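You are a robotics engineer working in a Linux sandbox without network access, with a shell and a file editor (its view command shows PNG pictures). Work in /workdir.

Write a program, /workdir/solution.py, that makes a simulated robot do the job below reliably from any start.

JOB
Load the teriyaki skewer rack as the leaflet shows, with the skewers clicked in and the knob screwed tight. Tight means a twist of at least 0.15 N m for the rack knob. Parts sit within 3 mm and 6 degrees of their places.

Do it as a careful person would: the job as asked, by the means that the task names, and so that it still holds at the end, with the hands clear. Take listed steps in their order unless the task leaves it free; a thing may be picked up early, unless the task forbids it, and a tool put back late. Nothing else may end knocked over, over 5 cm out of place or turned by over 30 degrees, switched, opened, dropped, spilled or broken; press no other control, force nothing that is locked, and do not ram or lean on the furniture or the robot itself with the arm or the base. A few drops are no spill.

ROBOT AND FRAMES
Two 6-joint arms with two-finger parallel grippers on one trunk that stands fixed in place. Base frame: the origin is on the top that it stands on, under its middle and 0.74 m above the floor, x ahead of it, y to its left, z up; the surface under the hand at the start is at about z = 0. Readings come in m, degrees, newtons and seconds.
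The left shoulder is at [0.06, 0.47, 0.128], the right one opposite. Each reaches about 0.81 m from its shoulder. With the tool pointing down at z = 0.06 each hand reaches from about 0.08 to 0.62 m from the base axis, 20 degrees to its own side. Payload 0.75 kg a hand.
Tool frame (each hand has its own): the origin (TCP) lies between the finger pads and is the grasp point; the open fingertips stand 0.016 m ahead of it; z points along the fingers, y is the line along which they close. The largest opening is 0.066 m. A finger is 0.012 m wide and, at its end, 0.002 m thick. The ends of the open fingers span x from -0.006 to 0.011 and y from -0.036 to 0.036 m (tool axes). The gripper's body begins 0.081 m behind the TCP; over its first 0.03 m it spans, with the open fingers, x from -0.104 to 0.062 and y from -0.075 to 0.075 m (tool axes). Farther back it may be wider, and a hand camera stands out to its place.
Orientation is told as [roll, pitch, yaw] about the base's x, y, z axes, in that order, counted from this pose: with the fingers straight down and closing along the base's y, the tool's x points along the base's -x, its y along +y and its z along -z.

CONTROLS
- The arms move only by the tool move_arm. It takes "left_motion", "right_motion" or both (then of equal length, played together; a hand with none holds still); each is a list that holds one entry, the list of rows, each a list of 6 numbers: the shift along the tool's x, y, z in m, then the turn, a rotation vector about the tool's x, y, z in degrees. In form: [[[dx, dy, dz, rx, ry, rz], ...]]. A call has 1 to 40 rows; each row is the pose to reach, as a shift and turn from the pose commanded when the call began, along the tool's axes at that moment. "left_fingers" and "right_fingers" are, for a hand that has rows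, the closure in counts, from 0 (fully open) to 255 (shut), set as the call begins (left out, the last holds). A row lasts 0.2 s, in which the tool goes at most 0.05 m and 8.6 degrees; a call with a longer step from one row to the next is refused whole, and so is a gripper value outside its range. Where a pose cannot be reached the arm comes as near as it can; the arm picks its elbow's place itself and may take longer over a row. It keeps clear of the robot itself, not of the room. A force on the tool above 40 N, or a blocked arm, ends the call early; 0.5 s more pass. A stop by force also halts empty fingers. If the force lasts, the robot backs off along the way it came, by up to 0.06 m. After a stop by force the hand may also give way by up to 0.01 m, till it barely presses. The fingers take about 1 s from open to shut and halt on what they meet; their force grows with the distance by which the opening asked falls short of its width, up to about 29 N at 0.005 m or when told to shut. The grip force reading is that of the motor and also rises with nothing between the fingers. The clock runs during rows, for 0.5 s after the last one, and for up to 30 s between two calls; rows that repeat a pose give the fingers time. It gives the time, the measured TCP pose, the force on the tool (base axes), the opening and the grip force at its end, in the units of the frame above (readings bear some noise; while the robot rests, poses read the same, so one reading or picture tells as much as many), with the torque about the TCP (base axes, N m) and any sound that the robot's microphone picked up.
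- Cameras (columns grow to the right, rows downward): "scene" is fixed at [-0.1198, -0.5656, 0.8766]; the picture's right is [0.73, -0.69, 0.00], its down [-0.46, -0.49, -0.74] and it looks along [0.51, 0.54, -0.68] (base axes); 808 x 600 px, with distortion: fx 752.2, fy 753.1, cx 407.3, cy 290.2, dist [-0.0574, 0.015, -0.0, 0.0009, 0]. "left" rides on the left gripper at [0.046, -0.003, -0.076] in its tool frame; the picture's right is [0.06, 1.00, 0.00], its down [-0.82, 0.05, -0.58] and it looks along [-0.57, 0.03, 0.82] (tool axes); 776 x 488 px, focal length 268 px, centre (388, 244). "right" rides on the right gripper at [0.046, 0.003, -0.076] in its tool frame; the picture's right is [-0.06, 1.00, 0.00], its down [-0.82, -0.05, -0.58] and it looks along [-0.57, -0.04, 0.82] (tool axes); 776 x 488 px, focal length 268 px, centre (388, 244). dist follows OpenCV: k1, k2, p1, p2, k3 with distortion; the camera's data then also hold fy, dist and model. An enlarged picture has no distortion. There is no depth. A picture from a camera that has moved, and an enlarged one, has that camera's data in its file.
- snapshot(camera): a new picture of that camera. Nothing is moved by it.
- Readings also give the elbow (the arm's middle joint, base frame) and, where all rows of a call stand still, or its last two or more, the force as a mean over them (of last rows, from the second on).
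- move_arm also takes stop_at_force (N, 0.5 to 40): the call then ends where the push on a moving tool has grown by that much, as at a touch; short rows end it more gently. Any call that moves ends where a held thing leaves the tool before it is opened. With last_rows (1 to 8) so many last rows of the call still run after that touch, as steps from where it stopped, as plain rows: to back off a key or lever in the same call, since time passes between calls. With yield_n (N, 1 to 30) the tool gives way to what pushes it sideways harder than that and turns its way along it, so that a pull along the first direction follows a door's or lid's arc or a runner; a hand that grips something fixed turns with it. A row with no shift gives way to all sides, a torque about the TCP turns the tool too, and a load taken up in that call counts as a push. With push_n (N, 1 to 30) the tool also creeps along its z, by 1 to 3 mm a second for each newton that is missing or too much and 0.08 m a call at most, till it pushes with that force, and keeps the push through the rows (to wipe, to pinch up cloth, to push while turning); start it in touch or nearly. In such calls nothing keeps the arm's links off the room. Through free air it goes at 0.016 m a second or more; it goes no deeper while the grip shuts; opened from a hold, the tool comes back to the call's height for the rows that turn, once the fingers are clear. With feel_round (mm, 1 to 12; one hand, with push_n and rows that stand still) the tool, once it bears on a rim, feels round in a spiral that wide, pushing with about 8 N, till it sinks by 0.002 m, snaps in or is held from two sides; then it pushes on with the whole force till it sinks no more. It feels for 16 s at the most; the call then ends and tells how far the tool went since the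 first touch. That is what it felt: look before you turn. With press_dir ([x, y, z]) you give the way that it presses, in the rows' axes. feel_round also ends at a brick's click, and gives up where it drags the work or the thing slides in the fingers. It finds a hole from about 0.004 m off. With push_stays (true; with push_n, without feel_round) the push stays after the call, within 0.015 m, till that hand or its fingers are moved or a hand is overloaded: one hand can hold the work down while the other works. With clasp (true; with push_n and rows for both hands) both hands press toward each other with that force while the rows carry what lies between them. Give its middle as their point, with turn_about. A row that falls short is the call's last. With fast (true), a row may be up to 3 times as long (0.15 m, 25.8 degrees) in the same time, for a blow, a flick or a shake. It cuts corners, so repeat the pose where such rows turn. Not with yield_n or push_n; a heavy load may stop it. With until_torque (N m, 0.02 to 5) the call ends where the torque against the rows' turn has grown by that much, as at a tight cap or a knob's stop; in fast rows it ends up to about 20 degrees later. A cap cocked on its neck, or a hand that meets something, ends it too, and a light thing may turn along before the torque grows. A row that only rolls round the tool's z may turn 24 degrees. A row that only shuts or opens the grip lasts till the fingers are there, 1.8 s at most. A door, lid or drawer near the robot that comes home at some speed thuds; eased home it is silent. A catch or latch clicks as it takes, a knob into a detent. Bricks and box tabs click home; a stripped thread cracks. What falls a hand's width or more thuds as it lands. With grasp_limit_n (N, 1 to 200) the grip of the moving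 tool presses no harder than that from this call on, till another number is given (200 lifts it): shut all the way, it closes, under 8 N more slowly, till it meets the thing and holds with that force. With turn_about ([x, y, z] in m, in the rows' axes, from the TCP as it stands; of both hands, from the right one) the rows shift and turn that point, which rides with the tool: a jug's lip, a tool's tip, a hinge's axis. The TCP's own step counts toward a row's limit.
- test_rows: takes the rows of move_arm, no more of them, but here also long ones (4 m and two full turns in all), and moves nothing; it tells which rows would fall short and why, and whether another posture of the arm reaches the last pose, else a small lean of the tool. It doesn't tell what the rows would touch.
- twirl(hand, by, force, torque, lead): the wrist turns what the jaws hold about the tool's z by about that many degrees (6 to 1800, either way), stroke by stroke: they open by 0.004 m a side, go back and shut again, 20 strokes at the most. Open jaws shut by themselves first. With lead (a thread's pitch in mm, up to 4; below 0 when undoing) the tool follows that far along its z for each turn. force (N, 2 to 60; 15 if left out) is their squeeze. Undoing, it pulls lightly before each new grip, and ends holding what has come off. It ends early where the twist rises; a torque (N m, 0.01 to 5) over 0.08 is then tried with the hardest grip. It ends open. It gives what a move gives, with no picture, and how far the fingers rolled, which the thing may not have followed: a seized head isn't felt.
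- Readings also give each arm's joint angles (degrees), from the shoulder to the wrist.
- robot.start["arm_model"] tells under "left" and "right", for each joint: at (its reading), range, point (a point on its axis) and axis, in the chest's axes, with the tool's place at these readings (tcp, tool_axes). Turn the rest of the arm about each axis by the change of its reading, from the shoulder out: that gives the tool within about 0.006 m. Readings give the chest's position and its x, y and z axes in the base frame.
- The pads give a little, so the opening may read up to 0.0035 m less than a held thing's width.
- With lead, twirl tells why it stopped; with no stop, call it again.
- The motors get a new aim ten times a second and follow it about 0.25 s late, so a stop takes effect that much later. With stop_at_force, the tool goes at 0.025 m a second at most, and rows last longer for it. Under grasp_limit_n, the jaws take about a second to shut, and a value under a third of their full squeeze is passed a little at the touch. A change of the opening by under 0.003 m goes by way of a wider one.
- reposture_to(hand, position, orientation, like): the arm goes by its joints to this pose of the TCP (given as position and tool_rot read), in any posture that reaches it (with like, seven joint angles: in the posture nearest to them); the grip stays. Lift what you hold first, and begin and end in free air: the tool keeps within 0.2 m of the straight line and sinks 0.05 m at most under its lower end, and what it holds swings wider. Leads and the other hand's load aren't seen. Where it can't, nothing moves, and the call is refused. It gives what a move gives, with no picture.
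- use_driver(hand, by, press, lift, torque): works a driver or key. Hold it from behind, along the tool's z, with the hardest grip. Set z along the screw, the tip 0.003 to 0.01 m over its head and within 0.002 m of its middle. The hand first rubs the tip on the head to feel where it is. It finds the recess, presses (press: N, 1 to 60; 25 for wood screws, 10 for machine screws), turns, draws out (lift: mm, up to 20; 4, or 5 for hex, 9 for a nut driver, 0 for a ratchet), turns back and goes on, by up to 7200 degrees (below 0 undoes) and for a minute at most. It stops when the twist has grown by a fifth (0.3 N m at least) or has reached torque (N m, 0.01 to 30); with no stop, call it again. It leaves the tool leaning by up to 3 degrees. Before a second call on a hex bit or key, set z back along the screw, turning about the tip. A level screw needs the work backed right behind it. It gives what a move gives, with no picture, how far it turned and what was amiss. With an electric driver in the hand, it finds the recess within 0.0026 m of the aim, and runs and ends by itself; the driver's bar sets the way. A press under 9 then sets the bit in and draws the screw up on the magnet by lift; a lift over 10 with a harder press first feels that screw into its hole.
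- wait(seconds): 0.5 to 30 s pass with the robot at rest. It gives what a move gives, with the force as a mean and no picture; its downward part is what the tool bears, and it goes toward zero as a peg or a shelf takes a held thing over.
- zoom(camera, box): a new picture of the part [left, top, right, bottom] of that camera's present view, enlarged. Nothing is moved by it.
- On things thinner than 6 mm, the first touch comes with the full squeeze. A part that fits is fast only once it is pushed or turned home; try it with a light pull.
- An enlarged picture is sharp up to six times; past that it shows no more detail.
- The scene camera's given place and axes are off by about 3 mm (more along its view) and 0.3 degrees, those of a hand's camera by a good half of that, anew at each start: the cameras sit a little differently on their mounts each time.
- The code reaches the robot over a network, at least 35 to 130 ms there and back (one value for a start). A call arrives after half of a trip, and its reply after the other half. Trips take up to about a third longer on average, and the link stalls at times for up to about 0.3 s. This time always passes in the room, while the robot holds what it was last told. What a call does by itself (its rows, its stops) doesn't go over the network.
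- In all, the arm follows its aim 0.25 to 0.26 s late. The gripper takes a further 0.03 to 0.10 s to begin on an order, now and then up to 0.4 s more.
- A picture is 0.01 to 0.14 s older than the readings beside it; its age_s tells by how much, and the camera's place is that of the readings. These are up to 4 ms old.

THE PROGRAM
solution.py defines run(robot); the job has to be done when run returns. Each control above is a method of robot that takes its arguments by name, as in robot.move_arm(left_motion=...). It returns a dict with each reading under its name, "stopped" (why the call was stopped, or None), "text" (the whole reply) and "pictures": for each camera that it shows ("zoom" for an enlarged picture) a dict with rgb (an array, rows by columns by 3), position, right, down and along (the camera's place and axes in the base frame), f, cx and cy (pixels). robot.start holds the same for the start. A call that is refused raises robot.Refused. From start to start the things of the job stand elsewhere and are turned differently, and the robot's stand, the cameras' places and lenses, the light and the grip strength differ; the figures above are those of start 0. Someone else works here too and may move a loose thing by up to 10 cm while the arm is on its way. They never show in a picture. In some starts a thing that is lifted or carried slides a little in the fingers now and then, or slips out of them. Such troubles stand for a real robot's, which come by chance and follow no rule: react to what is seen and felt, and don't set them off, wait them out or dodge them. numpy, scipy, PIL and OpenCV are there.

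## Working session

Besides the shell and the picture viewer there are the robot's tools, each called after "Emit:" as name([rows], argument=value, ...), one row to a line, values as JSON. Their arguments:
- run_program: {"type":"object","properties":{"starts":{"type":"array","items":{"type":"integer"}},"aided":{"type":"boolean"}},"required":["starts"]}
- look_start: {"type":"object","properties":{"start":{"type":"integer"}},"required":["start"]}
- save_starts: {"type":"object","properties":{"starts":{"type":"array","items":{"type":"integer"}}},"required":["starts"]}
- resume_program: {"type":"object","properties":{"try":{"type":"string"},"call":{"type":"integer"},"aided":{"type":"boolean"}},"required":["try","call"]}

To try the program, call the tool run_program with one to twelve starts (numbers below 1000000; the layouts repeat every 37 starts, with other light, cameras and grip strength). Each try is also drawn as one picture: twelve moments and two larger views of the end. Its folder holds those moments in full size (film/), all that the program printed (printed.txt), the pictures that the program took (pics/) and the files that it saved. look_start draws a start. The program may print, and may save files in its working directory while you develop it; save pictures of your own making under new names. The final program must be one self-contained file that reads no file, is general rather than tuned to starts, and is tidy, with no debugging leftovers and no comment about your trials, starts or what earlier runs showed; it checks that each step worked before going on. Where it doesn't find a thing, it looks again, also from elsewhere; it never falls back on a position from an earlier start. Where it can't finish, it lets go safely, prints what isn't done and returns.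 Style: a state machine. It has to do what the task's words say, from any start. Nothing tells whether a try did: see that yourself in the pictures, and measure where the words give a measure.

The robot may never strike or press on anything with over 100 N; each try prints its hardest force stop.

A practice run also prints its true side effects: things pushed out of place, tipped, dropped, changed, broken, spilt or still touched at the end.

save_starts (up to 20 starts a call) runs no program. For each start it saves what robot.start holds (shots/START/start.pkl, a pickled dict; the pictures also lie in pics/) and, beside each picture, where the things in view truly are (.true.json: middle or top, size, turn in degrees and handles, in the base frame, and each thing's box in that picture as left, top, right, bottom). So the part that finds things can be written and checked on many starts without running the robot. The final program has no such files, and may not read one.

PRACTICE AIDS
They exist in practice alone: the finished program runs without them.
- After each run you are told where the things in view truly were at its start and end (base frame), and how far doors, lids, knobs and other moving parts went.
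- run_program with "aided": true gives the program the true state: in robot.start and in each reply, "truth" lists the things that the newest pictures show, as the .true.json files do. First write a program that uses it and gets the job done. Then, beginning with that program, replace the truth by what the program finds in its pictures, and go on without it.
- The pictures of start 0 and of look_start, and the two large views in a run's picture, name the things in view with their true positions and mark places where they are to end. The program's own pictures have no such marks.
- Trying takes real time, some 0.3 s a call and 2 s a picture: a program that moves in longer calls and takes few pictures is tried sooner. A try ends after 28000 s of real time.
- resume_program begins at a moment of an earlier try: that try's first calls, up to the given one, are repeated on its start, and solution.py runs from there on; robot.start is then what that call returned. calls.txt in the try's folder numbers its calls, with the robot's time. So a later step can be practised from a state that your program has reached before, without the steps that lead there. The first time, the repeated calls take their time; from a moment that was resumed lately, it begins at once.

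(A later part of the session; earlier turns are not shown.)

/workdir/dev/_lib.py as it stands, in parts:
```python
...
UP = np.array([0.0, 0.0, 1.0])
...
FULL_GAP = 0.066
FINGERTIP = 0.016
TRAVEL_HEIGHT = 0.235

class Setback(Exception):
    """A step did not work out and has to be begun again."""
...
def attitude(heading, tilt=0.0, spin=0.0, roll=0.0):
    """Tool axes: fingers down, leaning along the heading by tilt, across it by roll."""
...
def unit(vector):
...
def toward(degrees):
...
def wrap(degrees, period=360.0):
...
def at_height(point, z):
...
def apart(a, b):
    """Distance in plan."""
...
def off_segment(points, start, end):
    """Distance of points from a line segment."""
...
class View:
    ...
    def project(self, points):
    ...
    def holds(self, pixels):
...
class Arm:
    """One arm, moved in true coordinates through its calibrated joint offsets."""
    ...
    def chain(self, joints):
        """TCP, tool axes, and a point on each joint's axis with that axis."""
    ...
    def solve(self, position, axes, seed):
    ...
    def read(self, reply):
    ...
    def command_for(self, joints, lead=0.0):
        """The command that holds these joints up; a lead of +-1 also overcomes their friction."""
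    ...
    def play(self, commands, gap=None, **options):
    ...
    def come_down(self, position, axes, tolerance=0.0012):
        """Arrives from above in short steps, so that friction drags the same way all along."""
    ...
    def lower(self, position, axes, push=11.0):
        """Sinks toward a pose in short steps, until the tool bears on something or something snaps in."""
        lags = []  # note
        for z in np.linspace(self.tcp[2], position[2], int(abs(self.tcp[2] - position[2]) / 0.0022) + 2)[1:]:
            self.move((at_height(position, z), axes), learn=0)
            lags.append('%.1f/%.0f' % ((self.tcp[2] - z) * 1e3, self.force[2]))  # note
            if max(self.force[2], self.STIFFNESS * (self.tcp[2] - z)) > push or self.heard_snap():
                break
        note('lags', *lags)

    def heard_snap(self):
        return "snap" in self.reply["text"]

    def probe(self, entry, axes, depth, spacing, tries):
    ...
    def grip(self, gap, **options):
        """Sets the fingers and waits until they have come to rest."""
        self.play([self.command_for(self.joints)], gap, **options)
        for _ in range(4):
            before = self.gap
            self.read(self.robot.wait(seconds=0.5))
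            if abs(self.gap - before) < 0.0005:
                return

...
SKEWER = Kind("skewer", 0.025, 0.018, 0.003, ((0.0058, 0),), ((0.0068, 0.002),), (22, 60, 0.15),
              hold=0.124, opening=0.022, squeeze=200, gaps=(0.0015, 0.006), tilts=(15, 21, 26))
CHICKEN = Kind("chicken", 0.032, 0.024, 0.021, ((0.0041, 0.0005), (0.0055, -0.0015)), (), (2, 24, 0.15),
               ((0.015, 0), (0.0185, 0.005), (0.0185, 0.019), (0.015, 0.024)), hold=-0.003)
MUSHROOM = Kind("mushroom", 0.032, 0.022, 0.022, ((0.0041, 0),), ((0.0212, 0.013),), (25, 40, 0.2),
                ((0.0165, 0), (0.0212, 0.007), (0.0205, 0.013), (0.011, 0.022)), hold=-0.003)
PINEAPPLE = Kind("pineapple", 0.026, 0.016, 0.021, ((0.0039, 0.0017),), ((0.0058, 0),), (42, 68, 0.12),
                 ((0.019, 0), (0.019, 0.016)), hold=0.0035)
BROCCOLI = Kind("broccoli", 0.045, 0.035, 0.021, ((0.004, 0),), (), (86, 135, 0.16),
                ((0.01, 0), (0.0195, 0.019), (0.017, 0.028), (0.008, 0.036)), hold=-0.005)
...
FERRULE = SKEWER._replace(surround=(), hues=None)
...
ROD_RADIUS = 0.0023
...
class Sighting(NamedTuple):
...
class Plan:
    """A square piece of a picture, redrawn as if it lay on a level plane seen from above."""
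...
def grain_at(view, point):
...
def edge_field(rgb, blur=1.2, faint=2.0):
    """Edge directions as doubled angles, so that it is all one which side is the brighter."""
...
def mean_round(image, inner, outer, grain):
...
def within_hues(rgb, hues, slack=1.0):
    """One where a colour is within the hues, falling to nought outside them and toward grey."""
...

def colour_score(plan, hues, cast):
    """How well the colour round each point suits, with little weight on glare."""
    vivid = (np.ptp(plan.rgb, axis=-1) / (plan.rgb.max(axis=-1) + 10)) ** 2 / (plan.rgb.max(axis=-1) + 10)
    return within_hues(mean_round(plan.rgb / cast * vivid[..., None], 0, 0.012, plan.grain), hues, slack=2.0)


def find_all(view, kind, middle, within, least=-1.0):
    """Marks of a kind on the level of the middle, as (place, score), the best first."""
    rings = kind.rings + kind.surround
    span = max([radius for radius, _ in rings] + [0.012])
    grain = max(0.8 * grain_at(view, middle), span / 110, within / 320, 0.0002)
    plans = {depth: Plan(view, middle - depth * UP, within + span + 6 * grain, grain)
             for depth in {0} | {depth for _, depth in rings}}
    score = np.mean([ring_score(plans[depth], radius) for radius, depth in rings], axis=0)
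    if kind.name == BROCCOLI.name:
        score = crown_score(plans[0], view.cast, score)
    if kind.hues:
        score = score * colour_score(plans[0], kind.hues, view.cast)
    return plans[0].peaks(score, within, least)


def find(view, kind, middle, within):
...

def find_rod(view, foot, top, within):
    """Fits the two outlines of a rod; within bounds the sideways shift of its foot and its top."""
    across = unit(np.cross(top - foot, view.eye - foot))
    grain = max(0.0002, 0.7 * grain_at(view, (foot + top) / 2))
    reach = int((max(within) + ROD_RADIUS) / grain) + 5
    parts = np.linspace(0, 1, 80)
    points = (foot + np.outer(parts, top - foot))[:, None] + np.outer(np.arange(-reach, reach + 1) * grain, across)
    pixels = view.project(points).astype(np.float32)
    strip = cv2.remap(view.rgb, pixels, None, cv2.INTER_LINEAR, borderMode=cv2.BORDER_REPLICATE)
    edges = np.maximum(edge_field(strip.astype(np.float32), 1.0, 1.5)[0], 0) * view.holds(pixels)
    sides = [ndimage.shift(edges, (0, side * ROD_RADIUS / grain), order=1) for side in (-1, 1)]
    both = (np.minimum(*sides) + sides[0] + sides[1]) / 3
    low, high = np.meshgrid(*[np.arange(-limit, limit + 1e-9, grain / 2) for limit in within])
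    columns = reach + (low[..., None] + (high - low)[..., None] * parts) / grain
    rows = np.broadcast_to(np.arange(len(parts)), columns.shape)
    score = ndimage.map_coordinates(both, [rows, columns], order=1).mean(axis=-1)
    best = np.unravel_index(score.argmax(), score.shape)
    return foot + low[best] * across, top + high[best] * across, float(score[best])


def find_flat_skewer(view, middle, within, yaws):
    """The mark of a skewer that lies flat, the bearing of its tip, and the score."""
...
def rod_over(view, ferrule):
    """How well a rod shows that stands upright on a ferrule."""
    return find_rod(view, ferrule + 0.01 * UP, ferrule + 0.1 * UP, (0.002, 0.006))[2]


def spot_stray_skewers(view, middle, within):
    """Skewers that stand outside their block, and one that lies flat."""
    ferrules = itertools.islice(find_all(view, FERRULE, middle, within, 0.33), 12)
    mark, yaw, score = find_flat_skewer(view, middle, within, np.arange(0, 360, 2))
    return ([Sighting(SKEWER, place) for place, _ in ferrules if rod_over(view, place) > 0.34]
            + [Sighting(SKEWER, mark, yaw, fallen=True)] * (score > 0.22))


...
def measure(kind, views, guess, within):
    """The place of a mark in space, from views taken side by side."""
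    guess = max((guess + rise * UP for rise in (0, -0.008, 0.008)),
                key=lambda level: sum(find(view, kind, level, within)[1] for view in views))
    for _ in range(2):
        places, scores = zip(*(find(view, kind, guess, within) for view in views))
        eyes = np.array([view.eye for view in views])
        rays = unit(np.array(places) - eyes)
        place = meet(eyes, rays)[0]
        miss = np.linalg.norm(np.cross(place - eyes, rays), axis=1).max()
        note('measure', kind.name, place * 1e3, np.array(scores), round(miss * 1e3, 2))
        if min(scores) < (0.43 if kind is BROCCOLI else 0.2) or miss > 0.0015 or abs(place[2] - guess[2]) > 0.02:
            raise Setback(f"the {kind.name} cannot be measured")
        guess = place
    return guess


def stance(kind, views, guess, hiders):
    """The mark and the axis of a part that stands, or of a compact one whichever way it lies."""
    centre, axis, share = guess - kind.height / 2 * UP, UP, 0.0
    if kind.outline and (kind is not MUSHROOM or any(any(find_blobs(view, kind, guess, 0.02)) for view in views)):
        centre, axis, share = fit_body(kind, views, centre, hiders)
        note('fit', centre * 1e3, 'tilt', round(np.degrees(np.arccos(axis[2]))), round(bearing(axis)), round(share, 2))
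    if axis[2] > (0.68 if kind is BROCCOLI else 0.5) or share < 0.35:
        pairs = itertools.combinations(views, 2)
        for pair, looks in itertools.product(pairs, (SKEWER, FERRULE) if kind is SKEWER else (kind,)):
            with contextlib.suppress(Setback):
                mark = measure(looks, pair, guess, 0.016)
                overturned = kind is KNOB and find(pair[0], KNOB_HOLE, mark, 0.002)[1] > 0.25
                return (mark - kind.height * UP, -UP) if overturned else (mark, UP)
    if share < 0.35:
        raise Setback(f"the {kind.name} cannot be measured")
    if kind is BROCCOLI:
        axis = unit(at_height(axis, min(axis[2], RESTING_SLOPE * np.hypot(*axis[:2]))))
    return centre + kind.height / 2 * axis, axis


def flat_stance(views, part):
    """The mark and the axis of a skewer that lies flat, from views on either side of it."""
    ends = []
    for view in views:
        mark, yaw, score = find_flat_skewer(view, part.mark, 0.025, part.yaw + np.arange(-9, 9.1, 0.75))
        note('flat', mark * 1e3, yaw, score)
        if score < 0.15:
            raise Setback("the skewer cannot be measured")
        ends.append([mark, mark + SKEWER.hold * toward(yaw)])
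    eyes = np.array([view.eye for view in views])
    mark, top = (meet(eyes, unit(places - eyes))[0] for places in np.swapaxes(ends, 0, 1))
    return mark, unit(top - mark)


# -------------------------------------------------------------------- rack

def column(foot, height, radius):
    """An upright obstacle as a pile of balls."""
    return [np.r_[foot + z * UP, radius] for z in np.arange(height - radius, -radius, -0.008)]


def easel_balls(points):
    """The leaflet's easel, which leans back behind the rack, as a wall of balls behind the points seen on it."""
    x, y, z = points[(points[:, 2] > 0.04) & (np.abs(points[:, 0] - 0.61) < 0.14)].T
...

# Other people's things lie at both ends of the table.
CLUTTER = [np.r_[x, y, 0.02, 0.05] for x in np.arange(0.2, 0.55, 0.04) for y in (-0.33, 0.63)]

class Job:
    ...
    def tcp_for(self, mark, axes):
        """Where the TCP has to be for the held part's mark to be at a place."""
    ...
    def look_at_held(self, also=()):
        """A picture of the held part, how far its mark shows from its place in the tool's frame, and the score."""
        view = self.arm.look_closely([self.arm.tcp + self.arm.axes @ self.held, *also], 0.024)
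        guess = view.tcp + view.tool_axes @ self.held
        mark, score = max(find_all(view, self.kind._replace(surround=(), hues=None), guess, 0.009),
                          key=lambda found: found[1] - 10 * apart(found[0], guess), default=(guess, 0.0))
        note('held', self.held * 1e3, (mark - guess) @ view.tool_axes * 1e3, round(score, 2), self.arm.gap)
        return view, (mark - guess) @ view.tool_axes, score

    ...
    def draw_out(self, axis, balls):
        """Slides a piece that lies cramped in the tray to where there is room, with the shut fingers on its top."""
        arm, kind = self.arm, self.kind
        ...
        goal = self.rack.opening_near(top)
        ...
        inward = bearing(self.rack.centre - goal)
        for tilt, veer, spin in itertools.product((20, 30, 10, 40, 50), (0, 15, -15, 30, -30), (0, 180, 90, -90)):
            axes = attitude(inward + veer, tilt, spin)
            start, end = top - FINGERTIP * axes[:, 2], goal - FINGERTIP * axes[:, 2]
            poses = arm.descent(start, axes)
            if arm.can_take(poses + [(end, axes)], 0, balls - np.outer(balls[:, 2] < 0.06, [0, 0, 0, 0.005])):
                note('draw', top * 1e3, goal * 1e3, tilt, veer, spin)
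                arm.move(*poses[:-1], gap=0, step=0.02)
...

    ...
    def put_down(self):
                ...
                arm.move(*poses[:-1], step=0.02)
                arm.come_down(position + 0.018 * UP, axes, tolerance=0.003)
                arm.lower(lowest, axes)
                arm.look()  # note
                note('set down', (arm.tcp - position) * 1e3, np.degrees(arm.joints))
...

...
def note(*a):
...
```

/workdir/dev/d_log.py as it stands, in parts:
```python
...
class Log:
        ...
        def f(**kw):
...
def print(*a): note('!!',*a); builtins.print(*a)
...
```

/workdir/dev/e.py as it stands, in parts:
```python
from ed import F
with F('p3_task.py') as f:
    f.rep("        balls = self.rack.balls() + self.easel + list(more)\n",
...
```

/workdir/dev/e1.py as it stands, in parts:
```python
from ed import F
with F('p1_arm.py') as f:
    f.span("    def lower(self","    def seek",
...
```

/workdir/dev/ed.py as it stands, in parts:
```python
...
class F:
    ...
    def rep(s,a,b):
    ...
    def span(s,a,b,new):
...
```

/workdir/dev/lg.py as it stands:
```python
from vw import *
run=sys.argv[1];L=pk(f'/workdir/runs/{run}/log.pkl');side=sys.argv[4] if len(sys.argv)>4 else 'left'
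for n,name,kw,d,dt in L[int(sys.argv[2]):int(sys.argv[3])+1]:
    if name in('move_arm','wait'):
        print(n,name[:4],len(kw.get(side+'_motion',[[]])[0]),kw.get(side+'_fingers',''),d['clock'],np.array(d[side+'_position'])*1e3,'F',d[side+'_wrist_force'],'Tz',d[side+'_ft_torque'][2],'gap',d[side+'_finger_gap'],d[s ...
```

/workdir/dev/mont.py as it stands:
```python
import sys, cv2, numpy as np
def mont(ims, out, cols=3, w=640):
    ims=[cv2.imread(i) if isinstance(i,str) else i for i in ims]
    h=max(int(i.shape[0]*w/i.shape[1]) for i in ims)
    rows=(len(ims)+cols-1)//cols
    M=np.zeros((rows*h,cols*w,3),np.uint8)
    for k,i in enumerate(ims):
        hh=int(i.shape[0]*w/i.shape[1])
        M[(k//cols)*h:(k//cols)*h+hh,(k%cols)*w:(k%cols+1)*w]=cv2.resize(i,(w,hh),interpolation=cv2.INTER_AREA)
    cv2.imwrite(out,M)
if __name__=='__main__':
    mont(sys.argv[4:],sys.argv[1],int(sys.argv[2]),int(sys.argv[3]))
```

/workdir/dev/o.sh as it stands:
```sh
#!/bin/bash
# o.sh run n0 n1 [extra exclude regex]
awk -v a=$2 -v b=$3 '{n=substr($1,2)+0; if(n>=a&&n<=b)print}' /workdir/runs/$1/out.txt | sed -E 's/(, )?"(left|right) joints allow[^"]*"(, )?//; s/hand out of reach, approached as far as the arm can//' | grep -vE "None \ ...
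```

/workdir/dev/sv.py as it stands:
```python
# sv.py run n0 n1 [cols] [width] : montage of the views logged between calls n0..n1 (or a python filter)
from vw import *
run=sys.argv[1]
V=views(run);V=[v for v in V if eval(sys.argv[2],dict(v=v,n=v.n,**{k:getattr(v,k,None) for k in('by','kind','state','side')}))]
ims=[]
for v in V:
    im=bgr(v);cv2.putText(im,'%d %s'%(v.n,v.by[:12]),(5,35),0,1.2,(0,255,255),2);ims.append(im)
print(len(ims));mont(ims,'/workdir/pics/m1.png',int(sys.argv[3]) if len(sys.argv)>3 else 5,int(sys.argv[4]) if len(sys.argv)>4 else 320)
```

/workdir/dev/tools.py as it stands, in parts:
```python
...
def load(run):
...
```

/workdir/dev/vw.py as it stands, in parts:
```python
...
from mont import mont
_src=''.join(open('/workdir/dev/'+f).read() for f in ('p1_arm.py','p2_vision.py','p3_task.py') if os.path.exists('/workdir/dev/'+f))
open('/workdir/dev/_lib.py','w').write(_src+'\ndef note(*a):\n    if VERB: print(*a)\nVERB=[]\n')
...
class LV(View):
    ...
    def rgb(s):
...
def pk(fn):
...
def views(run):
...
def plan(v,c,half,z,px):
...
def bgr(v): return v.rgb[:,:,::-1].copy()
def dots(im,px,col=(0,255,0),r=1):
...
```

View /workdir/pics/m1.png

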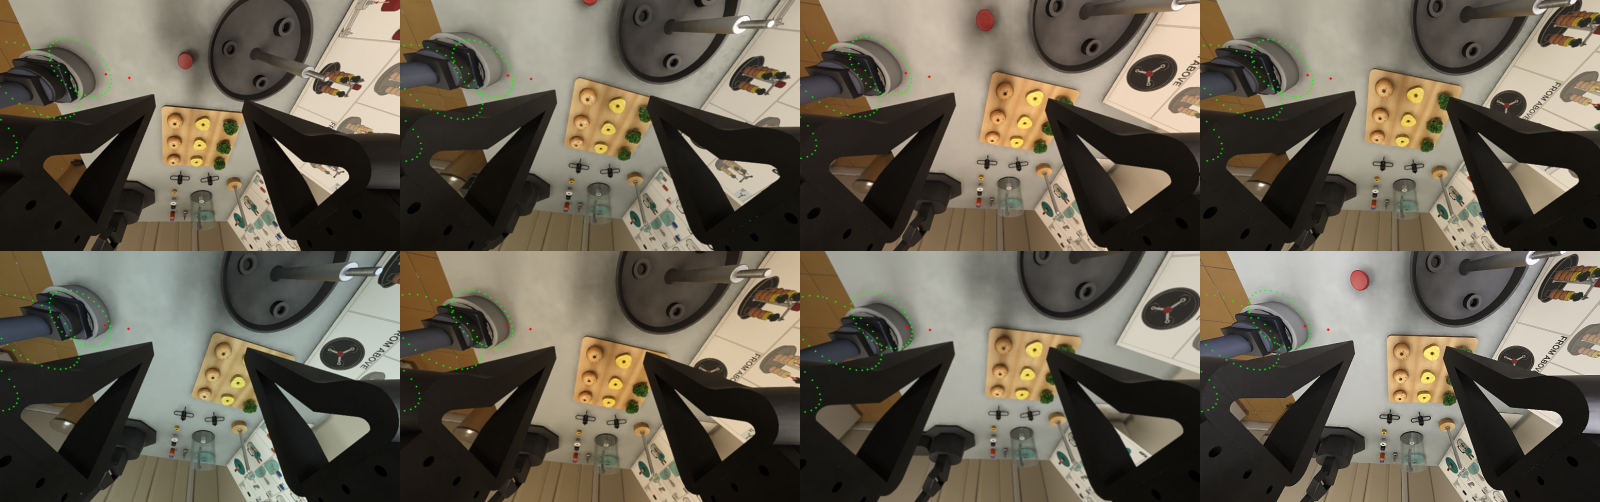

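```bash
cd /workdir/dev; cat > t31.py <<'E'
from vw import *
run=sys.argv[1];side=sys.argv[2];L=pk(f'/workdir/runs/{run}/log.pkl')
class R: start=L[0][3]
a=Arm(R,side);a.errors=[v for v in views(run) if v.side==side][-1].errors
pole=np.array([[0,0,z,0.] for z in np.arange(0,.6,.01)])
for n in map(int,sys.argv[3:]):
    a.read(L[n][3]);P=a.chain(a.joints)[2]
    local=(pole[:,:3]-a.tcp)@a.axes;local[:,1]=abs(local[:,1]);b=a.BODY_BOXES
    d=np.linalg.norm(np.maximum(b[:,0,None]-local,local-b[:,1,None]).clip(0),axis=-1)
    print(n,a.tcp*1e3,np.degrees(a.joints),'body',d.min(1)*1e3,pole[d.argmin(1),2],'forearm',off_segment(pole[:,:3],P[2],P[4]).min()*1e3,P[4]*1e3)
E
python t31.py 032_start1 right 1152 1153 1154; H=16 W=170 ./o.sh 032_start74 520 620 "-- |rack \[|=====|truth|seen"; H=8 W=250 ./o.sh 032_start79 520 536 "-- |rack \[|=====|truth|seen"; python t31.py 032_start79 left 533 534 535; python t31.py 032_start74 left 617 618
```

```text
1152 [148.42  53.5  235.89] [ 66.31  33.02  49.08  43.02  95.72 -80.21] body [137.94 185.95 115.69] [0.31 0.29 0.38] forearm 243.83703317146887 [265.33  -2.11 388.04]
1153 [152.21  58.54 115.6 ] [ 86.49  41.82  49.24 -14.97  93.16 -64.36] body [ 59.55 131.44  77.76] [0.21 0.21 0.29] forearm 88.724277570389 [ 93.38  73.69 305.99]
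1154 [154.45  66.04  95.55] [ 86.51  42.25  52.36 -15.58  87.74 -62.52] body [ 61.47 134.22  78.88] [0.18 0.18 0.27] forearm 88.49957932178434 [ 93.16  74.15 285.62]
[542] flat [402.86 134.89 25. ] 90.75 0.31436094641685486
[542] flat [409.99 145.22 25. ] 99.0 0.18651631474494934
[542] stance left [408.89 135. 10.38] [-0.12 0.97 0.22]
[543] rescue [276.81 50. 0.12 -77.32] spin -51 0
[560] lags 0.2/2 0.6/3 0.2/2 0.9/2 0.2/2 -0.4/2 1.1/3 0.2/2 1.6/2 -0.2/2 1.2/1 0.1/1
[563] gripped [0.45 0.5 0.2 ] 0.0103 [-10.09 14.01 126.82 -71.43 49.77 129.47]
[565] put [150. 80. 0.] 25 1
[571] !! put_down: the hand has met something
[574] put [150. 80. 0.] 25 1
[580] !! recover: the hand has met something
[583] put [150. 80. 0.] 25 1
[588] !! recover: the hand has met something
[591] put [150. 80. 0.] 25 1
[597] !! recover: the hand has met something
[600] >> move_arm None ['heard: thud']
[603] !! GIVE UP skewer 2
[521] pile [-2.03 0.38 0. ] 0.4
[523] grasp left [219.59 417.96 32. ] 15 0
[530] fit [216.98 419.39 18.27] tilt 55 -128 0.66
[530] measure chicken [220.27 418.94 28.79] [0.65 0.66] 0.04
[530] measure chicken [220.25 418.93 28.79] [0.65 0.69] 0.03
[535] >> move_arm None ["left : row 1 (row 1: the arm would meet the robot's body; short by 0.003 m and 0.0 degrees)"]
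[535] !! pick: the arm fell short
533 [220.31 419.97  31.98] [-17.67 -34.88 162.3   -2.4   36.32   2.35] body [390.18 454.75 436.15] [0.13 0.11 0.22] forearm 466.03778940332046 [170.45 434.82 226.12]
534 [220.11 419.81  29.74] [-17.56 -34.7  162.84  -2.65  35.2    2.59] body [390.15 454.7  436.35] [0.13 0.11 0.21] forearm 466.21240288483176 [169.15 435.47 223.52]
535 [220.01 419.92  29.64] [-17.53 -34.64 162.81  -2.66  35.27   2.63] body [390.22 454.77 436.41] [0.13 0.11 0.21] forearm 466.2563111638702 [169.36 435.46 223.52]Traceback (most recent call last):
  File "/workdir/dev/t31.py", line 7, in <module>
    a.read(L[n][3]);P=a.chain(a.joints)[2]
    ~~~~~~^^^^^^^^^
  File "/workdir/dev/_lib.py", line 182, in read
    axes = Rotation.from_euler("xyz", reply[side + "_tool_rot"], degrees=True).as_matrix() @ TOOL_DOWN
                                      ~~~~~^^^^^^^^^^^^^^^^^^^^
KeyError: 'left_tool_rot'
```

```bash
cd /workdir/dev; ls ../runs/032_start1/film; python - <<'E'
from vw import *
fs=sorted(glob.glob('/workdir/runs/032_start1/film/*'))
mont([cv2.imread(f) for f in (fs[0],fs[8],fs[-2],fs[-1])],'/workdir/pics/m1.png',2,700)
E
```

```text
00_0s.png
01_49s.png
02_137s.png
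03_212s.png
04_339s.png
05_534s.png
06_853s.png
07_1056s.png
08_1300s.png
09_1600s.png
10_2182s.png
11_2504s.png
```

View /workdir/pics/m1.png

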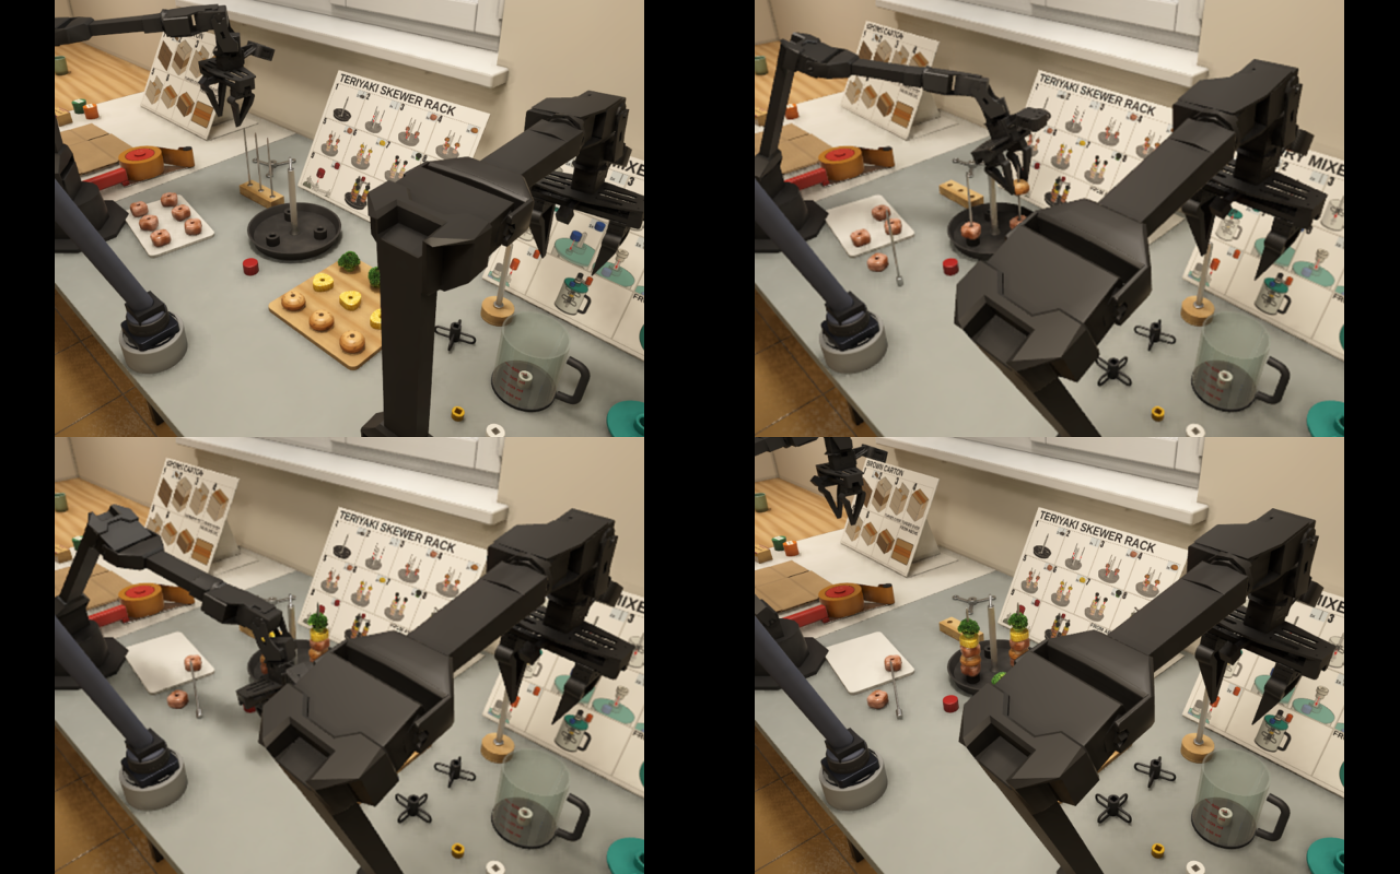

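```bash
cd /workdir/dev; H=22 W=130 ./o.sh 032_start85 703 1138 "lags|-- |rack \[|=====|>>|seen|held|pile|probe|rod ah|grasp|measure"; echo; H=14 W=130 ./o.sh 032_start82 2156 2358 "lags|-- |rack \[|=====|>>|truth|seen $|hub"; grep DROP ../runs/032_start121/out.txt | tail -1; python sv.py 032_start85 "n>900 and n<1138 and by in('look_round','draw_out','take_up')" 8 200
```

```text
[703] DROP mushroom 0.93 [299.07 129.33 235.25]
[739] truth mushroom cap [351. 80. 21.] tilt 0
[741] truth mushroom cap [351. 80. 21.] tilt 0
[743] truth mushroom cap [351. 80. 21.] tilt 0
[745] truth mushroom cap [351. 80. 21.] tilt 0
[745] stance left [352.85 80.18 32.71] [0. 0. 1.]
[746] draw [352.85 80.18 32.71] [328.83 85.69 32.71] 20 0 180
[760] truth mushroom cap [352. 79. 21.] [ 2.4 -1.37 26.78] tilt 0 yaw 72
[761] drawn [ 2.78 -0.4 -0.41] [ 4.4 -6.4 0.3]
[762] truth mushroom cap [332. 84. 21.] [ 2.19 0.47 26.89] tilt 0 yaw 59
[767] truth mushroom cap [331. 84. 21.] tilt 0
[769] truth mushroom cap [331. 84. 21.] tilt 0
[771] truth mushroom cap [331. 84. 21.] tilt 0
[773] truth mushroom cap [331. 84. 21.] tilt 0
[773] stance left [333. 84.91 32.49] [0. 0. 1.]
[774] rescue [230.33 -10. -0. 0. ] spin -75 0.005
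[792] truth mushroom cap [331. 84. 21.] [-3.24 -1.33 10.62] tilt 0 yaw 69
[794] gripped [-0.56 -0.36 0.15] 0.0405 [-58.78 32.08 82.38 9.95 69.47 64.41]
[796] put [150. 55. 0.] 0 1
[816] truth mushroom cap [149. 55. 11.] [-1.16 -1.76 9.34] tilt 0 yaw 69
[816] set down [ 0.48 1.51 -3.66] [-77.64 28.78 90.61 -0.01 70.91 -2.56]
[842] truth mushroom cap [150. 54. 11.] [-2.57 -0.83 7.47] tilt 0 yaw 118

[2156] DROP knob 0.87 [387.44 141.46 233.83]
[2156] !! seat_knob: INJECTED: the held thing left the tool
[2172] measure spider [393.72 150.93 176.98] [0.36 0.4 ] 0.04
[2172] measure spider [393.95 150.89 176.58] [0.37 0.39] 0.05
[2174] seen br(320,180) ch(364,120) br*(340,195)
[2176] seen br(334,185) kn(366,118)
[2184] fit [365.85 119.94 19.26] tilt 11 85 0.41
[2184] measure knob [364.41 119.72 33.63] [0.56 0.54] 0.05
[2184] measure knob [364.47 119.68 33.38] [0.69 0.69] 0.07
[2184] stance left [364.47 119.68 11.38] [-0. -0. -1.]
[2185] draw [364.47 119.68 33.38] [355.82 91.83 33.38] 40 0 0
[2197] drawn [-0.12 -0.42 3.71] [-2.5 7.6 -0.1]
[2201] seen kn(365,118)
[2209] fit [366.08 119.77 19.76] tilt 12 88 0.43
[2333] DROP spider 0.98 [366.24 151.25 234.81]
42
```

View /workdir/pics/m1.png

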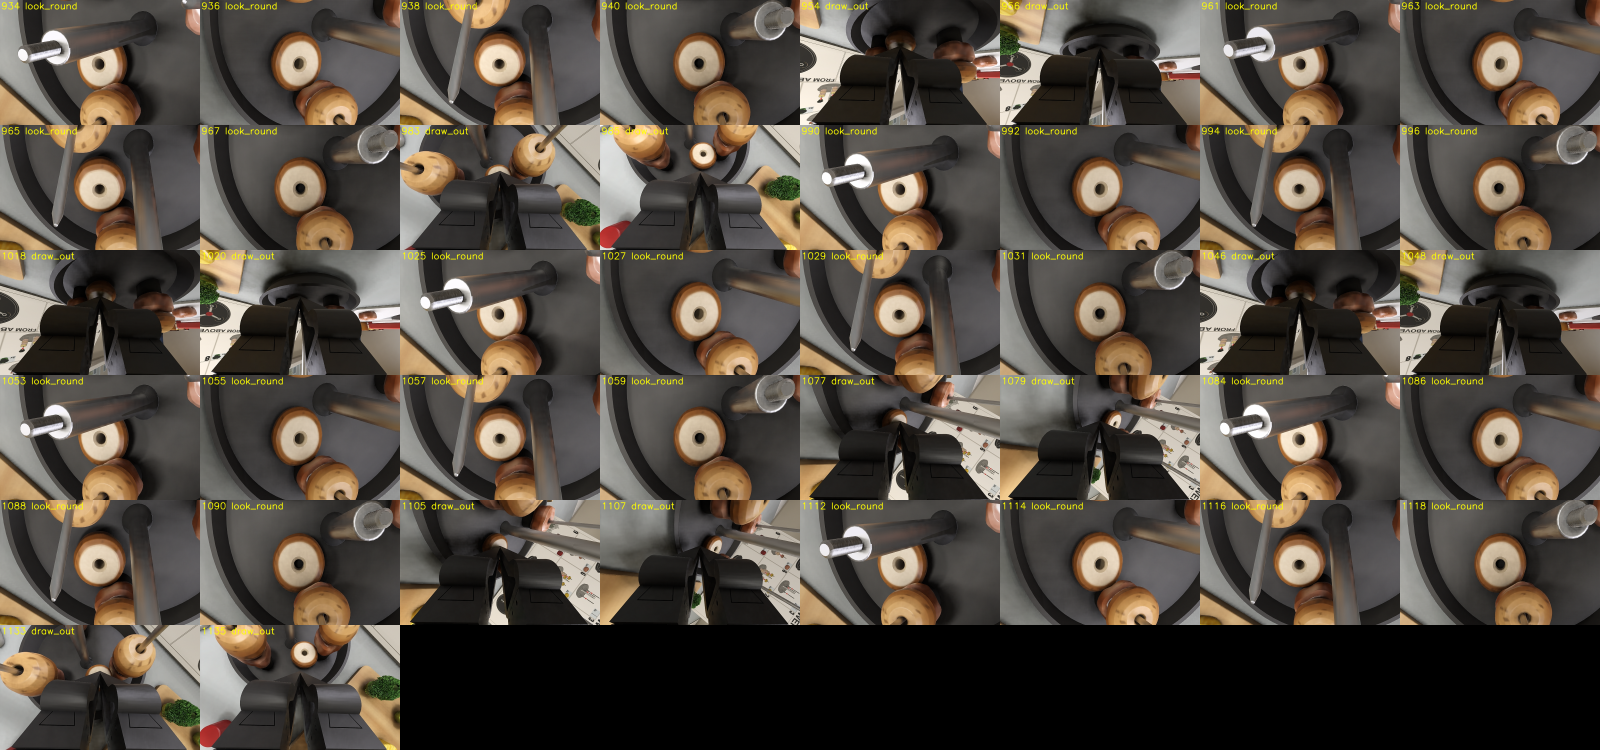

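```bash
cd /workdir/dev; H=20 W=130 ./o.sh 032_start85 940 1022 "-- |rack \[|=====|>>|seen|held|pile|probe|rod ah|grasp|measure|\] tilt [0-9]*$|fit"; echo; H=12 W=130 ./o.sh 032_start82 2185 2260 "-- |rack \[|=====|>>|truth|seen|hub|measure|fit"; python lg.py 032_start82 2194 2197;  python sv.py 032_start82 "n>2156 and n<2250 and by in('draw_out','take_up')" 4 400
```

```text
[940] stance left [357.56 108.01 11.69] [ 0. -0.02 -1. ]
[941] draw [357.54 108.24 33.7 ] [328.76 85.79 33.7 ] 40 -15 0
[953] lags 0.0/2 0.6/1 1.0/3 -0.8/4 1.4/3 3.0/8
[954] truth mushroom cap [356. 107. 22.] [-5.7 1.91 24.88] tilt 176 yaw -16
[955] drawn [-0.6 -1.24 -0.88] [-2. 7.1 0.8]
[956] truth mushroom cap [356. 107. 21.] [-45.23 -2.84 23.1 ] tilt 180 yaw -15
[967] stance left [356.98 107.28 10.91] [-0.01 -0. -1. ]
[968] draw [357.13 107.32 32.91] [328.76 85.79 32.91] 40 -15 180
[982] lags 0.7/2 0.9/2 -0.3/1 0.7/2 -0.3/2 1.6/2 1.1/2 2.8/4 4.6/7
[983] truth mushroom cap [356. 107. 21.] [ 6.91 -1.29 23.73] tilt 180 yaw 165
[984] drawn [ 0.3 -1.15 -2.2 ] [-1.5 7.4 0.9]
[985] truth mushroom cap [356. 107. 21.] [42.69 3.74 22.99] tilt 180 yaw 165
[996] stance left [357.3 106.46 11.52] [ 0. -0.06 -1. ]
[997] draw [357.28 107.08 33.57] [328.76 85.79 33.57] 40 -15 0
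[1017] lags 0.6/0 0.1/2 -0.6/2 1.0/2 0.5/3 2.5/4 4.4/6
[1018] truth mushroom cap [355. 105. 23.] [-6.01 2.53 24.35] tilt 171 yaw -13
[1019] drawn [-0.2 -0.04 -0.36] [-2.1 8. 0.8]
[1020] truth mushroom cap [356. 107. 21.] [-44.55 -3.31 23.63] tilt 180 yaw -12

[2185] draw [364.47 119.68 33.38] [355.82 91.83 33.38] 40 0 0
[2195] lags -0.8/2 -1.1/3 1.4/2 3.1/8 5.2/8
[2197] drawn [-0.12 -0.42 3.71] [-2.5 7.6 -0.1]
[2209] stance left [365.14 119.68 11.04] [-0. -0. -1.]
[2210] draw [365.14 119.68 33.04] [355.82 91.83 33.04] 40 0 0
[2220] lags 1.6/1 0.5/2 1.1/3 3.0/7 4.8/9
[2222] drawn [-0.04 -0.05 4.29] [-3.8 7.9 0.4]
[2234] stance left [365.74 119.92 10.58] [-0. -0. -1.]
[2235] draw [365.74 119.92 32.58] [355.82 91.83 32.58] 40 0 0
[2246] lags -1.9/2 0.2/1 1.2/3 3.2/7 5.2/9
[2248] drawn [ 0.35 -1.09 4.41] [-3. 8.9 -0.1]
[2260] stance left [367.07 120.81 11.07] [-0. -0. -1.]
2194 move 2  3131.6 [349.4 108.8  46.2] F [0.1, -0.9, 7.7] Tz -0.03 gap 0.0 23.8 
2195 move 2  3132.7 [349.5 108.9  46.2] F [-1.1, 0.2, 7.6] Tz 0.02 gap 0.0 24.0 
2197 move 13  3136.2 [340.5  80.2  44.2] F [-2.5, 7.6, -0.1] Tz -0.02 gap 0.0 23.9 
6
```

View /workdir/pics/m1.png

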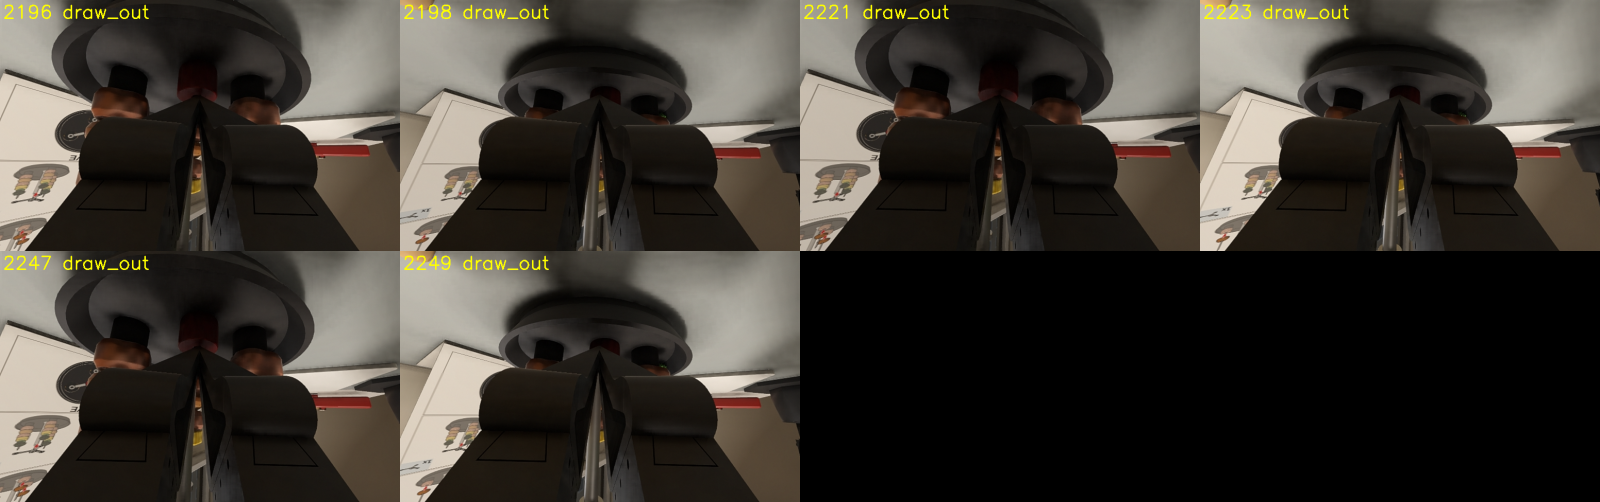

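```bash
cd /workdir/dev; cat > t32.py <<'E'
from t24 import *
import _lib
NAMES={'chicken chunk':CHICKEN,'mushroom cap':MUSHROOM,'pineapple chunk':PINEAPPLE,'broccoli crown':BROCCOLI}
fn='/workdir/dev/cols.pkl'
if not os.path.exists(fn):
  D=[]
  for r in sorted(glob.glob('/workdir/runs/032_*')+glob.glob('/workdir/runs/031_*')):
    run=os.path.basename(r);L={l[0]:l[3].get('truth') for l in pk(r+'/log.pkl')}
    V=[v for v in views(run) if v.by=='scan']
    V=V[:11]+V[11::(2 if '121' in run else 8)]
    for v in V:
        for t in L[v.n] or []:
            k=NAMES.get(t['name'])
            if k and k is not BROCCOLI and t['tilt']<5 and t['centre'][2]<.03 and apart(t['centre'],v.args[0])<v.args[1]*.8:
                p,s=find(v,k._replace(hues=None),np.array(t['centre'])+k.height/2*UP,.014)
                if s>.3:
                    pl=Plan(v,p,.026,.001);D.append((run,v.n,k.name,pl.rgb,v.cast,s))
  pickle.dump(D,open(fn,'wb'))
D=pickle.load(open(fn,'rb'))
def hue(rgb,cast,R,eps):
    top=rgb.max(-1);vivid=(np.ptp(rgb,axis=-1)/(top+10))**2/(top+10)*np.clip((250-top)/15,eps,1)
    m=mean_round(rgb/cast*vivid[...,None],0,R,.001)[26,26]
    return cv2.cvtColor(np.float32(m)[None,None],cv2.COLOR_RGB2HSV)[0,0,0]
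for R,eps in ((.012,1),(.012,.02),(.016,.02),(.018,.02),(.02,.02)):
    print(R,eps,*[f"{k[:4]} {np.percentile(wrap(np.array([hue(d[3],d[4],R,eps) for d in D if d[2]==k])),(0,2,50,98,100)).round()}" for k in('chicken','mushroom','pineapple')])
print(len(D))
E
python t32.py
```

```text
0.012 1 chic [14. 15. 17. 21. 23.] mush [30. 30. 32. 60. 64.] pine [42. 43. 45. 58. 59.]
0.012 0.02 chic [15. 15. 17. 19. 20.] mush [30. 30. 31. 39. 46.] pine [41. 41. 44. 46. 47.]
0.016 0.02 chic [15. 16. 17. 20. 20.] mush [29. 30. 32. 40. 47.] pine [41. 41. 45. 47. 48.]
0.018 0.02 chic [15. 16. 17. 20. 20.] mush [29. 30. 31. 37. 48.] pine [41. 41. 44. 46. 47.]
0.02 0.02 chic [15. 16. 17. 20. 20.] mush [29. 29. 31. 35. 42.] pine [40. 40. 43. 45. 47.]
589
```

```bash
cd /workdir/dev; sed -i 's/for R,eps in .*/for R,eps in ((.018,.002),(.019,.002),(.019,.0002)):/' t32.py; python t32.py; cat > x.py <<'E'
from ed import F
with F('p1_arm.py') as f:
    f.rep('''        """Sinks toward a pose in short steps, until the tool bears on something or something snaps in."""''','''        """Sinks toward a pose in short steps; ends early, and says so, if the tool bears or something snaps in."""''')
    f.rep('''                break
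        note('lags', *lags)
''','''                note('lags', *lags)
                return True
        note('lags', *lags)
        return False
''')
    f.rep('''        self.play([self.command_for(self.joints)], gap, **options)
''','''        with contextlib.suppress(Setback):
            self.play([self.command_for(self.joints)], gap, **options)
''')
    f.rep("FINGERTIP = 0.016\n","FINGERTIP_CORNERS = np.array([[-0.006, 0, 0.016], [0.011, 0, 0.016]])\n")
with F('p2_vision.py') as f:
    f.span("def colour_score(","def find_all",'''def colour_score(plan, kind, cast):
    """How well the colour round each point suits, with little weight on glare and on what is overexposed."""
    peak = plan.rgb.max(axis=-1)
    vivid = np.ptp(plan.rgb, axis=-1) ** 2 / (peak + 10) ** 3 * np.clip((250 - peak) / 15, 0.002, 1)
    colour = mean_round(1000 * plan.rgb / cast * vivid[..., None], 0, max(kind.radius - 0.003, 0.012), plan.grain)
    return within_hues(colour, kind.hues, slack=2.0)


''')
    f.rep("colour_score(plans[0], kind.hues, view.cast)","colour_score(plans[0], kind, view.cast)")
    f.rep("(25, 40, 0.2)","(25, 38, 0.2)")
    f.span("def find_rod(","    low, high = np.meshgrid",'''def rod_outline(view, line, radius, margin):
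    """How well both edges of a rod show at the points of a line, and beside them; and the step to the side."""
    grain = max(0.0002, 0.7 * grain_at(view, line.mean(axis=0)))
    step = grain * unit(np.cross(line[-1] - line[0], view.eye - line[0]))
    reach = int((margin + radius) / grain) + 5
    pixels = view.project(line[:, None] + np.outer(np.arange(-reach, reach + 1), step)).astype(np.float32)
    strip = cv2.remap(view.rgb, pixels, None, cv2.INTER_LINEAR, borderMode=cv2.BORDER_REPLICATE)
    edges = np.maximum(edge_field(strip.astype(np.float32), 1.0, 1.5)[0], 0) * view.holds(pixels)
    sides = [ndimage.shift(edges, (0, side * radius / grain), order=1) for side in (-1, 1)]
    return (np.minimum(*sides) + sides[0] + sides[1]) / 3, step


def find_rod(view, foot, top, within):
    """Fits the two outlines of a rod; within bounds the sideways shift of its foot and its top."""
    parts = np.linspace(0, 1, 80)
    both, step = rod_outline(view, foot + np.outer(parts, top - foot), ROD_RADIUS, max(within))
    grain, across, reach = np.linalg.norm(step), unit(step), both.shape[1] // 2
''')
    f.rep("ferrule + 0.1 * UP, (0.002, 0.006))[2]","ferrule + 0.1 * UP, (0.003, 0.012))[2]")
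    f.rep('''    ferrules = itertools.islice(find_all(view, FERRULE, middle, within, 0.33), 12)''','''    ferrules = itertools.islice(find_all(view, FERRULE, middle, within, 0.25), 12)''')
    f.rep("for place, _ in ferrules if rod_over(view, place) > 0.34]","for place, ring in ferrules if rod_over(view, place) > max(0.34, 0.68 - ring)]")
with F('p3_task.py') as f:
    f.rep('''    """The place of a mark in space, from views taken side by side."""
''','''    """The place of a mark in space, from views taken side by side."""
    least, kind = 0.43 if kind is BROCCOLI else 0.2, kind._replace(hues=None)
''')
    f.rep("min(scores) < (0.43 if kind is BROCCOLI else 0.2)","min(scores) < least")
    f.span("def flat_stance(","# -------------------------------------------------------------------- rack",'''def flat_stance(views, part):
    """The mark and the axis of a skewer that lies flat, from views on either side of it."""
    normals, levels = [], []
    for view in views:
        mark, yaw, _ = find_flat_skewer(view, part.mark, 0.025, part.yaw + np.arange(-9, 9.1, 0.75))
        foot, top, score = find_rod(view, mark + 0.01 * toward(yaw), mark + 0.12 * toward(yaw), (0.012, 0.016))
        note('flat', mark * 1e3, yaw, score)
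        if score < 0.25:
            raise Setback("the skewer cannot be measured")
        normals.append(unit(np.cross(foot - view.eye, top - view.eye)))
        levels.append(normals[-1] @ view.eye)
    along, options = unit(np.cross(*normals)), []
    middle = np.linalg.solve([*normals, along], [*levels, along @ (foot + top) / 2])
    for axis in (along, -along):
        line = middle + np.outer(np.arange(-170, 170) / 1000, axis)
        thin, thick = (sum(rod_outline(view, line, radius, 0)[0].max(axis=1) for view in views)
                       for radius in (ROD_RADIUS, FERRULE.rings[0][0]))
        options += [(thin[at:at + 140].sum() + 2 * (thick - thin)[at - 18:at].sum(), line[at], axis)
                    for at in range(20, 200)]
    return max(options, key=lambda option: option[0])[1:]


''')
    f.rep('''        mark, score = max(find_all(view, self.kind._replace(surround=(), hues=None), guess, 0.009),
                          key=lambda found: found[1] - 10 * apart(found[0], guess), default=(guess, 0.0))
''','''        looks = self.kind._replace(surround=(), hues=None)
        marks = [(view.eye + (mark - view.eye) / depth, score) for depth in (1, 1.07)
                 for mark, score in find_all(view, looks, view.eye + depth * (guess - view.eye), 0.009)]
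        mark, score = max(marks, key=lambda found: found[1] - 10 * apart(found[0], guess), default=(guess, 0.0))
''')
    f.rep('''        for tilt, veer, spin in itertools.product((20, 30, 10, 40, 50), (0, 15, -15, 30, -30), (0, 180, 90, -90)):
            axes = attitude(inward + veer, tilt, spin)
            start, end = top - FINGERTIP * axes[:, 2], goal - FINGERTIP * axes[:, 2]
''','''        for beyond, tilt, veer, spin in itertools.product(
                (0.01, 0.005, 0), (20, 30, 10, 40, 50), (0, 15, -15, 30, -30), (0, 180, 90, -90)):
            axes = attitude(inward + veer, tilt, spin)
            corner = min(FINGERTIP_CORNERS @ axes.T, key=lambda corner: corner[2]) + beyond * unit(goal - top)
            start, end = top - corner, goal - corner
''')
    f.rep("goal * 1e3, tilt, veer, spin)","goal * 1e3, beyond, tilt, veer, spin)")
    f.rep('''                arm.come_down(position + 0.018 * UP, axes, tolerance=0.003)
                arm.lower(lowest, axes)
''','''                resting = np.clip(self.tcp_for(spot + self.kind.height * UP, axes)[2], lowest[2], position[2])
                with contextlib.suppress(Setback):
                    arm.come_down(position + 0.018 * UP, axes, tolerance=0.003)
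                    if not arm.lower(at_height(spot, resting), axes, push=8):
                        arm.lower(lowest, axes, push=4.5)
''')
    f.rep('''# Other people's things lie at both ends of the table.
CLUTTER = [np.r_[x, y, 0.02, 0.05] for x in np.arange(0.2, 0.55, 0.04) for y in (-0.33, 0.63)]''','''# Other people's things at both ends of the table, and the robot's mast.
CLUTTER = ([np.r_[x, y, 0.02, 0.05] for x in np.arange(0.2, 0.55, 0.04) for y in (-0.33, 0.63)]
           + [np.r_[0, 0, z, 0.065 if z < 0.1 else 0.03] for z in np.arange(0.02, 0.3, 0.03)])''')
E
python x.py; python t28.py; cat > t33.py <<'E'
from t24 import *
import _lib
ims=[]
for r in sorted(glob.glob('/workdir/runs/03[012]_*')):
    run=os.path.basename(r)
    lines=open(r+'/out.txt').read().split('\n')
    if not any('] flat ' in l for l in lines): continue
    V={v.n:v for v in views(run)};done=set()
    for l in lines:
        m=re.match(r'\[(\d+)\] flat \[(.*)\] (\S+)',l)
        if m and m[1] not in done:
            done.add(m[1]);n=int(m[1]);part=Sighting(SKEWER,np.array(m[2].split(),float)/1e3,float(m[3]),True)
            try: mark,axis=flat_stance([V[n-2],V[n]],part)
            except Setback as e: print(run,n,e);continue
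            print(run,n,mark*1e3,axis)
            im=bgr(V[n]);dots(im,V[n].project(np.array([mark,mark+.1*axis])),r=4);ims.append(im)
mont(ims[:8],'/workdir/pics/m1.png',4,400)
E
python t33.py
```

```text
0.018 0.002 chic [15. 16. 17. 20. 20.] mush [29. 30. 31. 36. 45.] pine [41. 41. 44. 46. 47.]
0.019 0.002 chic [15. 16. 17. 20. 20.] mush [29. 29. 31. 35. 44.] pine [40. 40. 44. 46. 47.]
0.019 0.0002 chic [15. 16. 17. 20. 20.] mush [29. 29. 31. 35. 43.] pine [40. 40. 44. 46. 47.]
589
1 | 249 | [156.4  109.34] | (151,102) 0.33/0.67 | (153,106) 0.32/0.42 | (152,104) 0.32/0.59
1 | 277 | [146.79 101.16] | (153,107) 0.33/0.28 | (152,106) 0.32/0.35 | (153,108) 0.33/0.28
1 | 305 | [146.79  99.58] | (152,107) 0.35/0.27 | (152,106) 0.35/0.39 | (153,108) 0.35/0.26
79 | 167 | [350.92 216.84] | (351,217) 0.30/0.45 | (351,216) 0.37/0.46 | (350,218) 0.27/0.44
79 | 187 | [350.9 217.2] | (350,217) 0.31/0.37 | (351,216) 0.38/0.37 | (352,223) 0.30/0.23
79 | 207 | [351.09 216.39] | (351,221) 0.28/0.29 | (350,216) 0.34/0.40 | (351,222) 0.28/0.25
80 | 242 | [410.91 368.93] | (411,368) 0.42/0.21 | (412,368) 0.42/0.22 | (411,369) 0.42/0.22
80 | 264 | [411.89 367.37] | (411,368) 0.42/0.22 | (413,368) 0.43/0.22 | (411,369) 0.42/0.22
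80 | 288 | [413.36 283.69] | (413,285) 0.47/0.04 | (413,284) 0.47/0.04 | (413,286) 0.48/0.05
74 | 214 | [387.8 194.6] | (387,193) 0.34/0.08 | (386,193) 0.34/0.07 | (386,194) 0.33/0.08
031_start40 123 the skewer cannot be measured
031_start40 139 the skewer cannot be measured
031_start41 121 the skewer cannot be measured
031_start43 121 the skewer cannot be measured
031_start45 113 [399.75 267.95  25.69] [-0.39 -0.92  0.03]
032_start74 113 [397.55 256.75  27.58] [ 0.1  -0.99 -0.12]
032_start74 119 [397.41 256.83  28.5 ] [ 0.1  -0.99 -0.13]
032_start74 164 [397.79 256.51  27.58] [ 0.1  -0.99 -0.12]
032_start74 172 [414.08  98.93   7.6 ] [-0.1   0.99  0.13]
032_start74 321 [397.36 256.41  29.05] [ 0.1  -0.99 -0.13]
032_start74 498 [397.52 256.03  27.65] [ 0.1  -0.99 -0.12]
032_start74 542 [397.23 256.18  27.99] [ 0.1  -0.99 -0.12]
```

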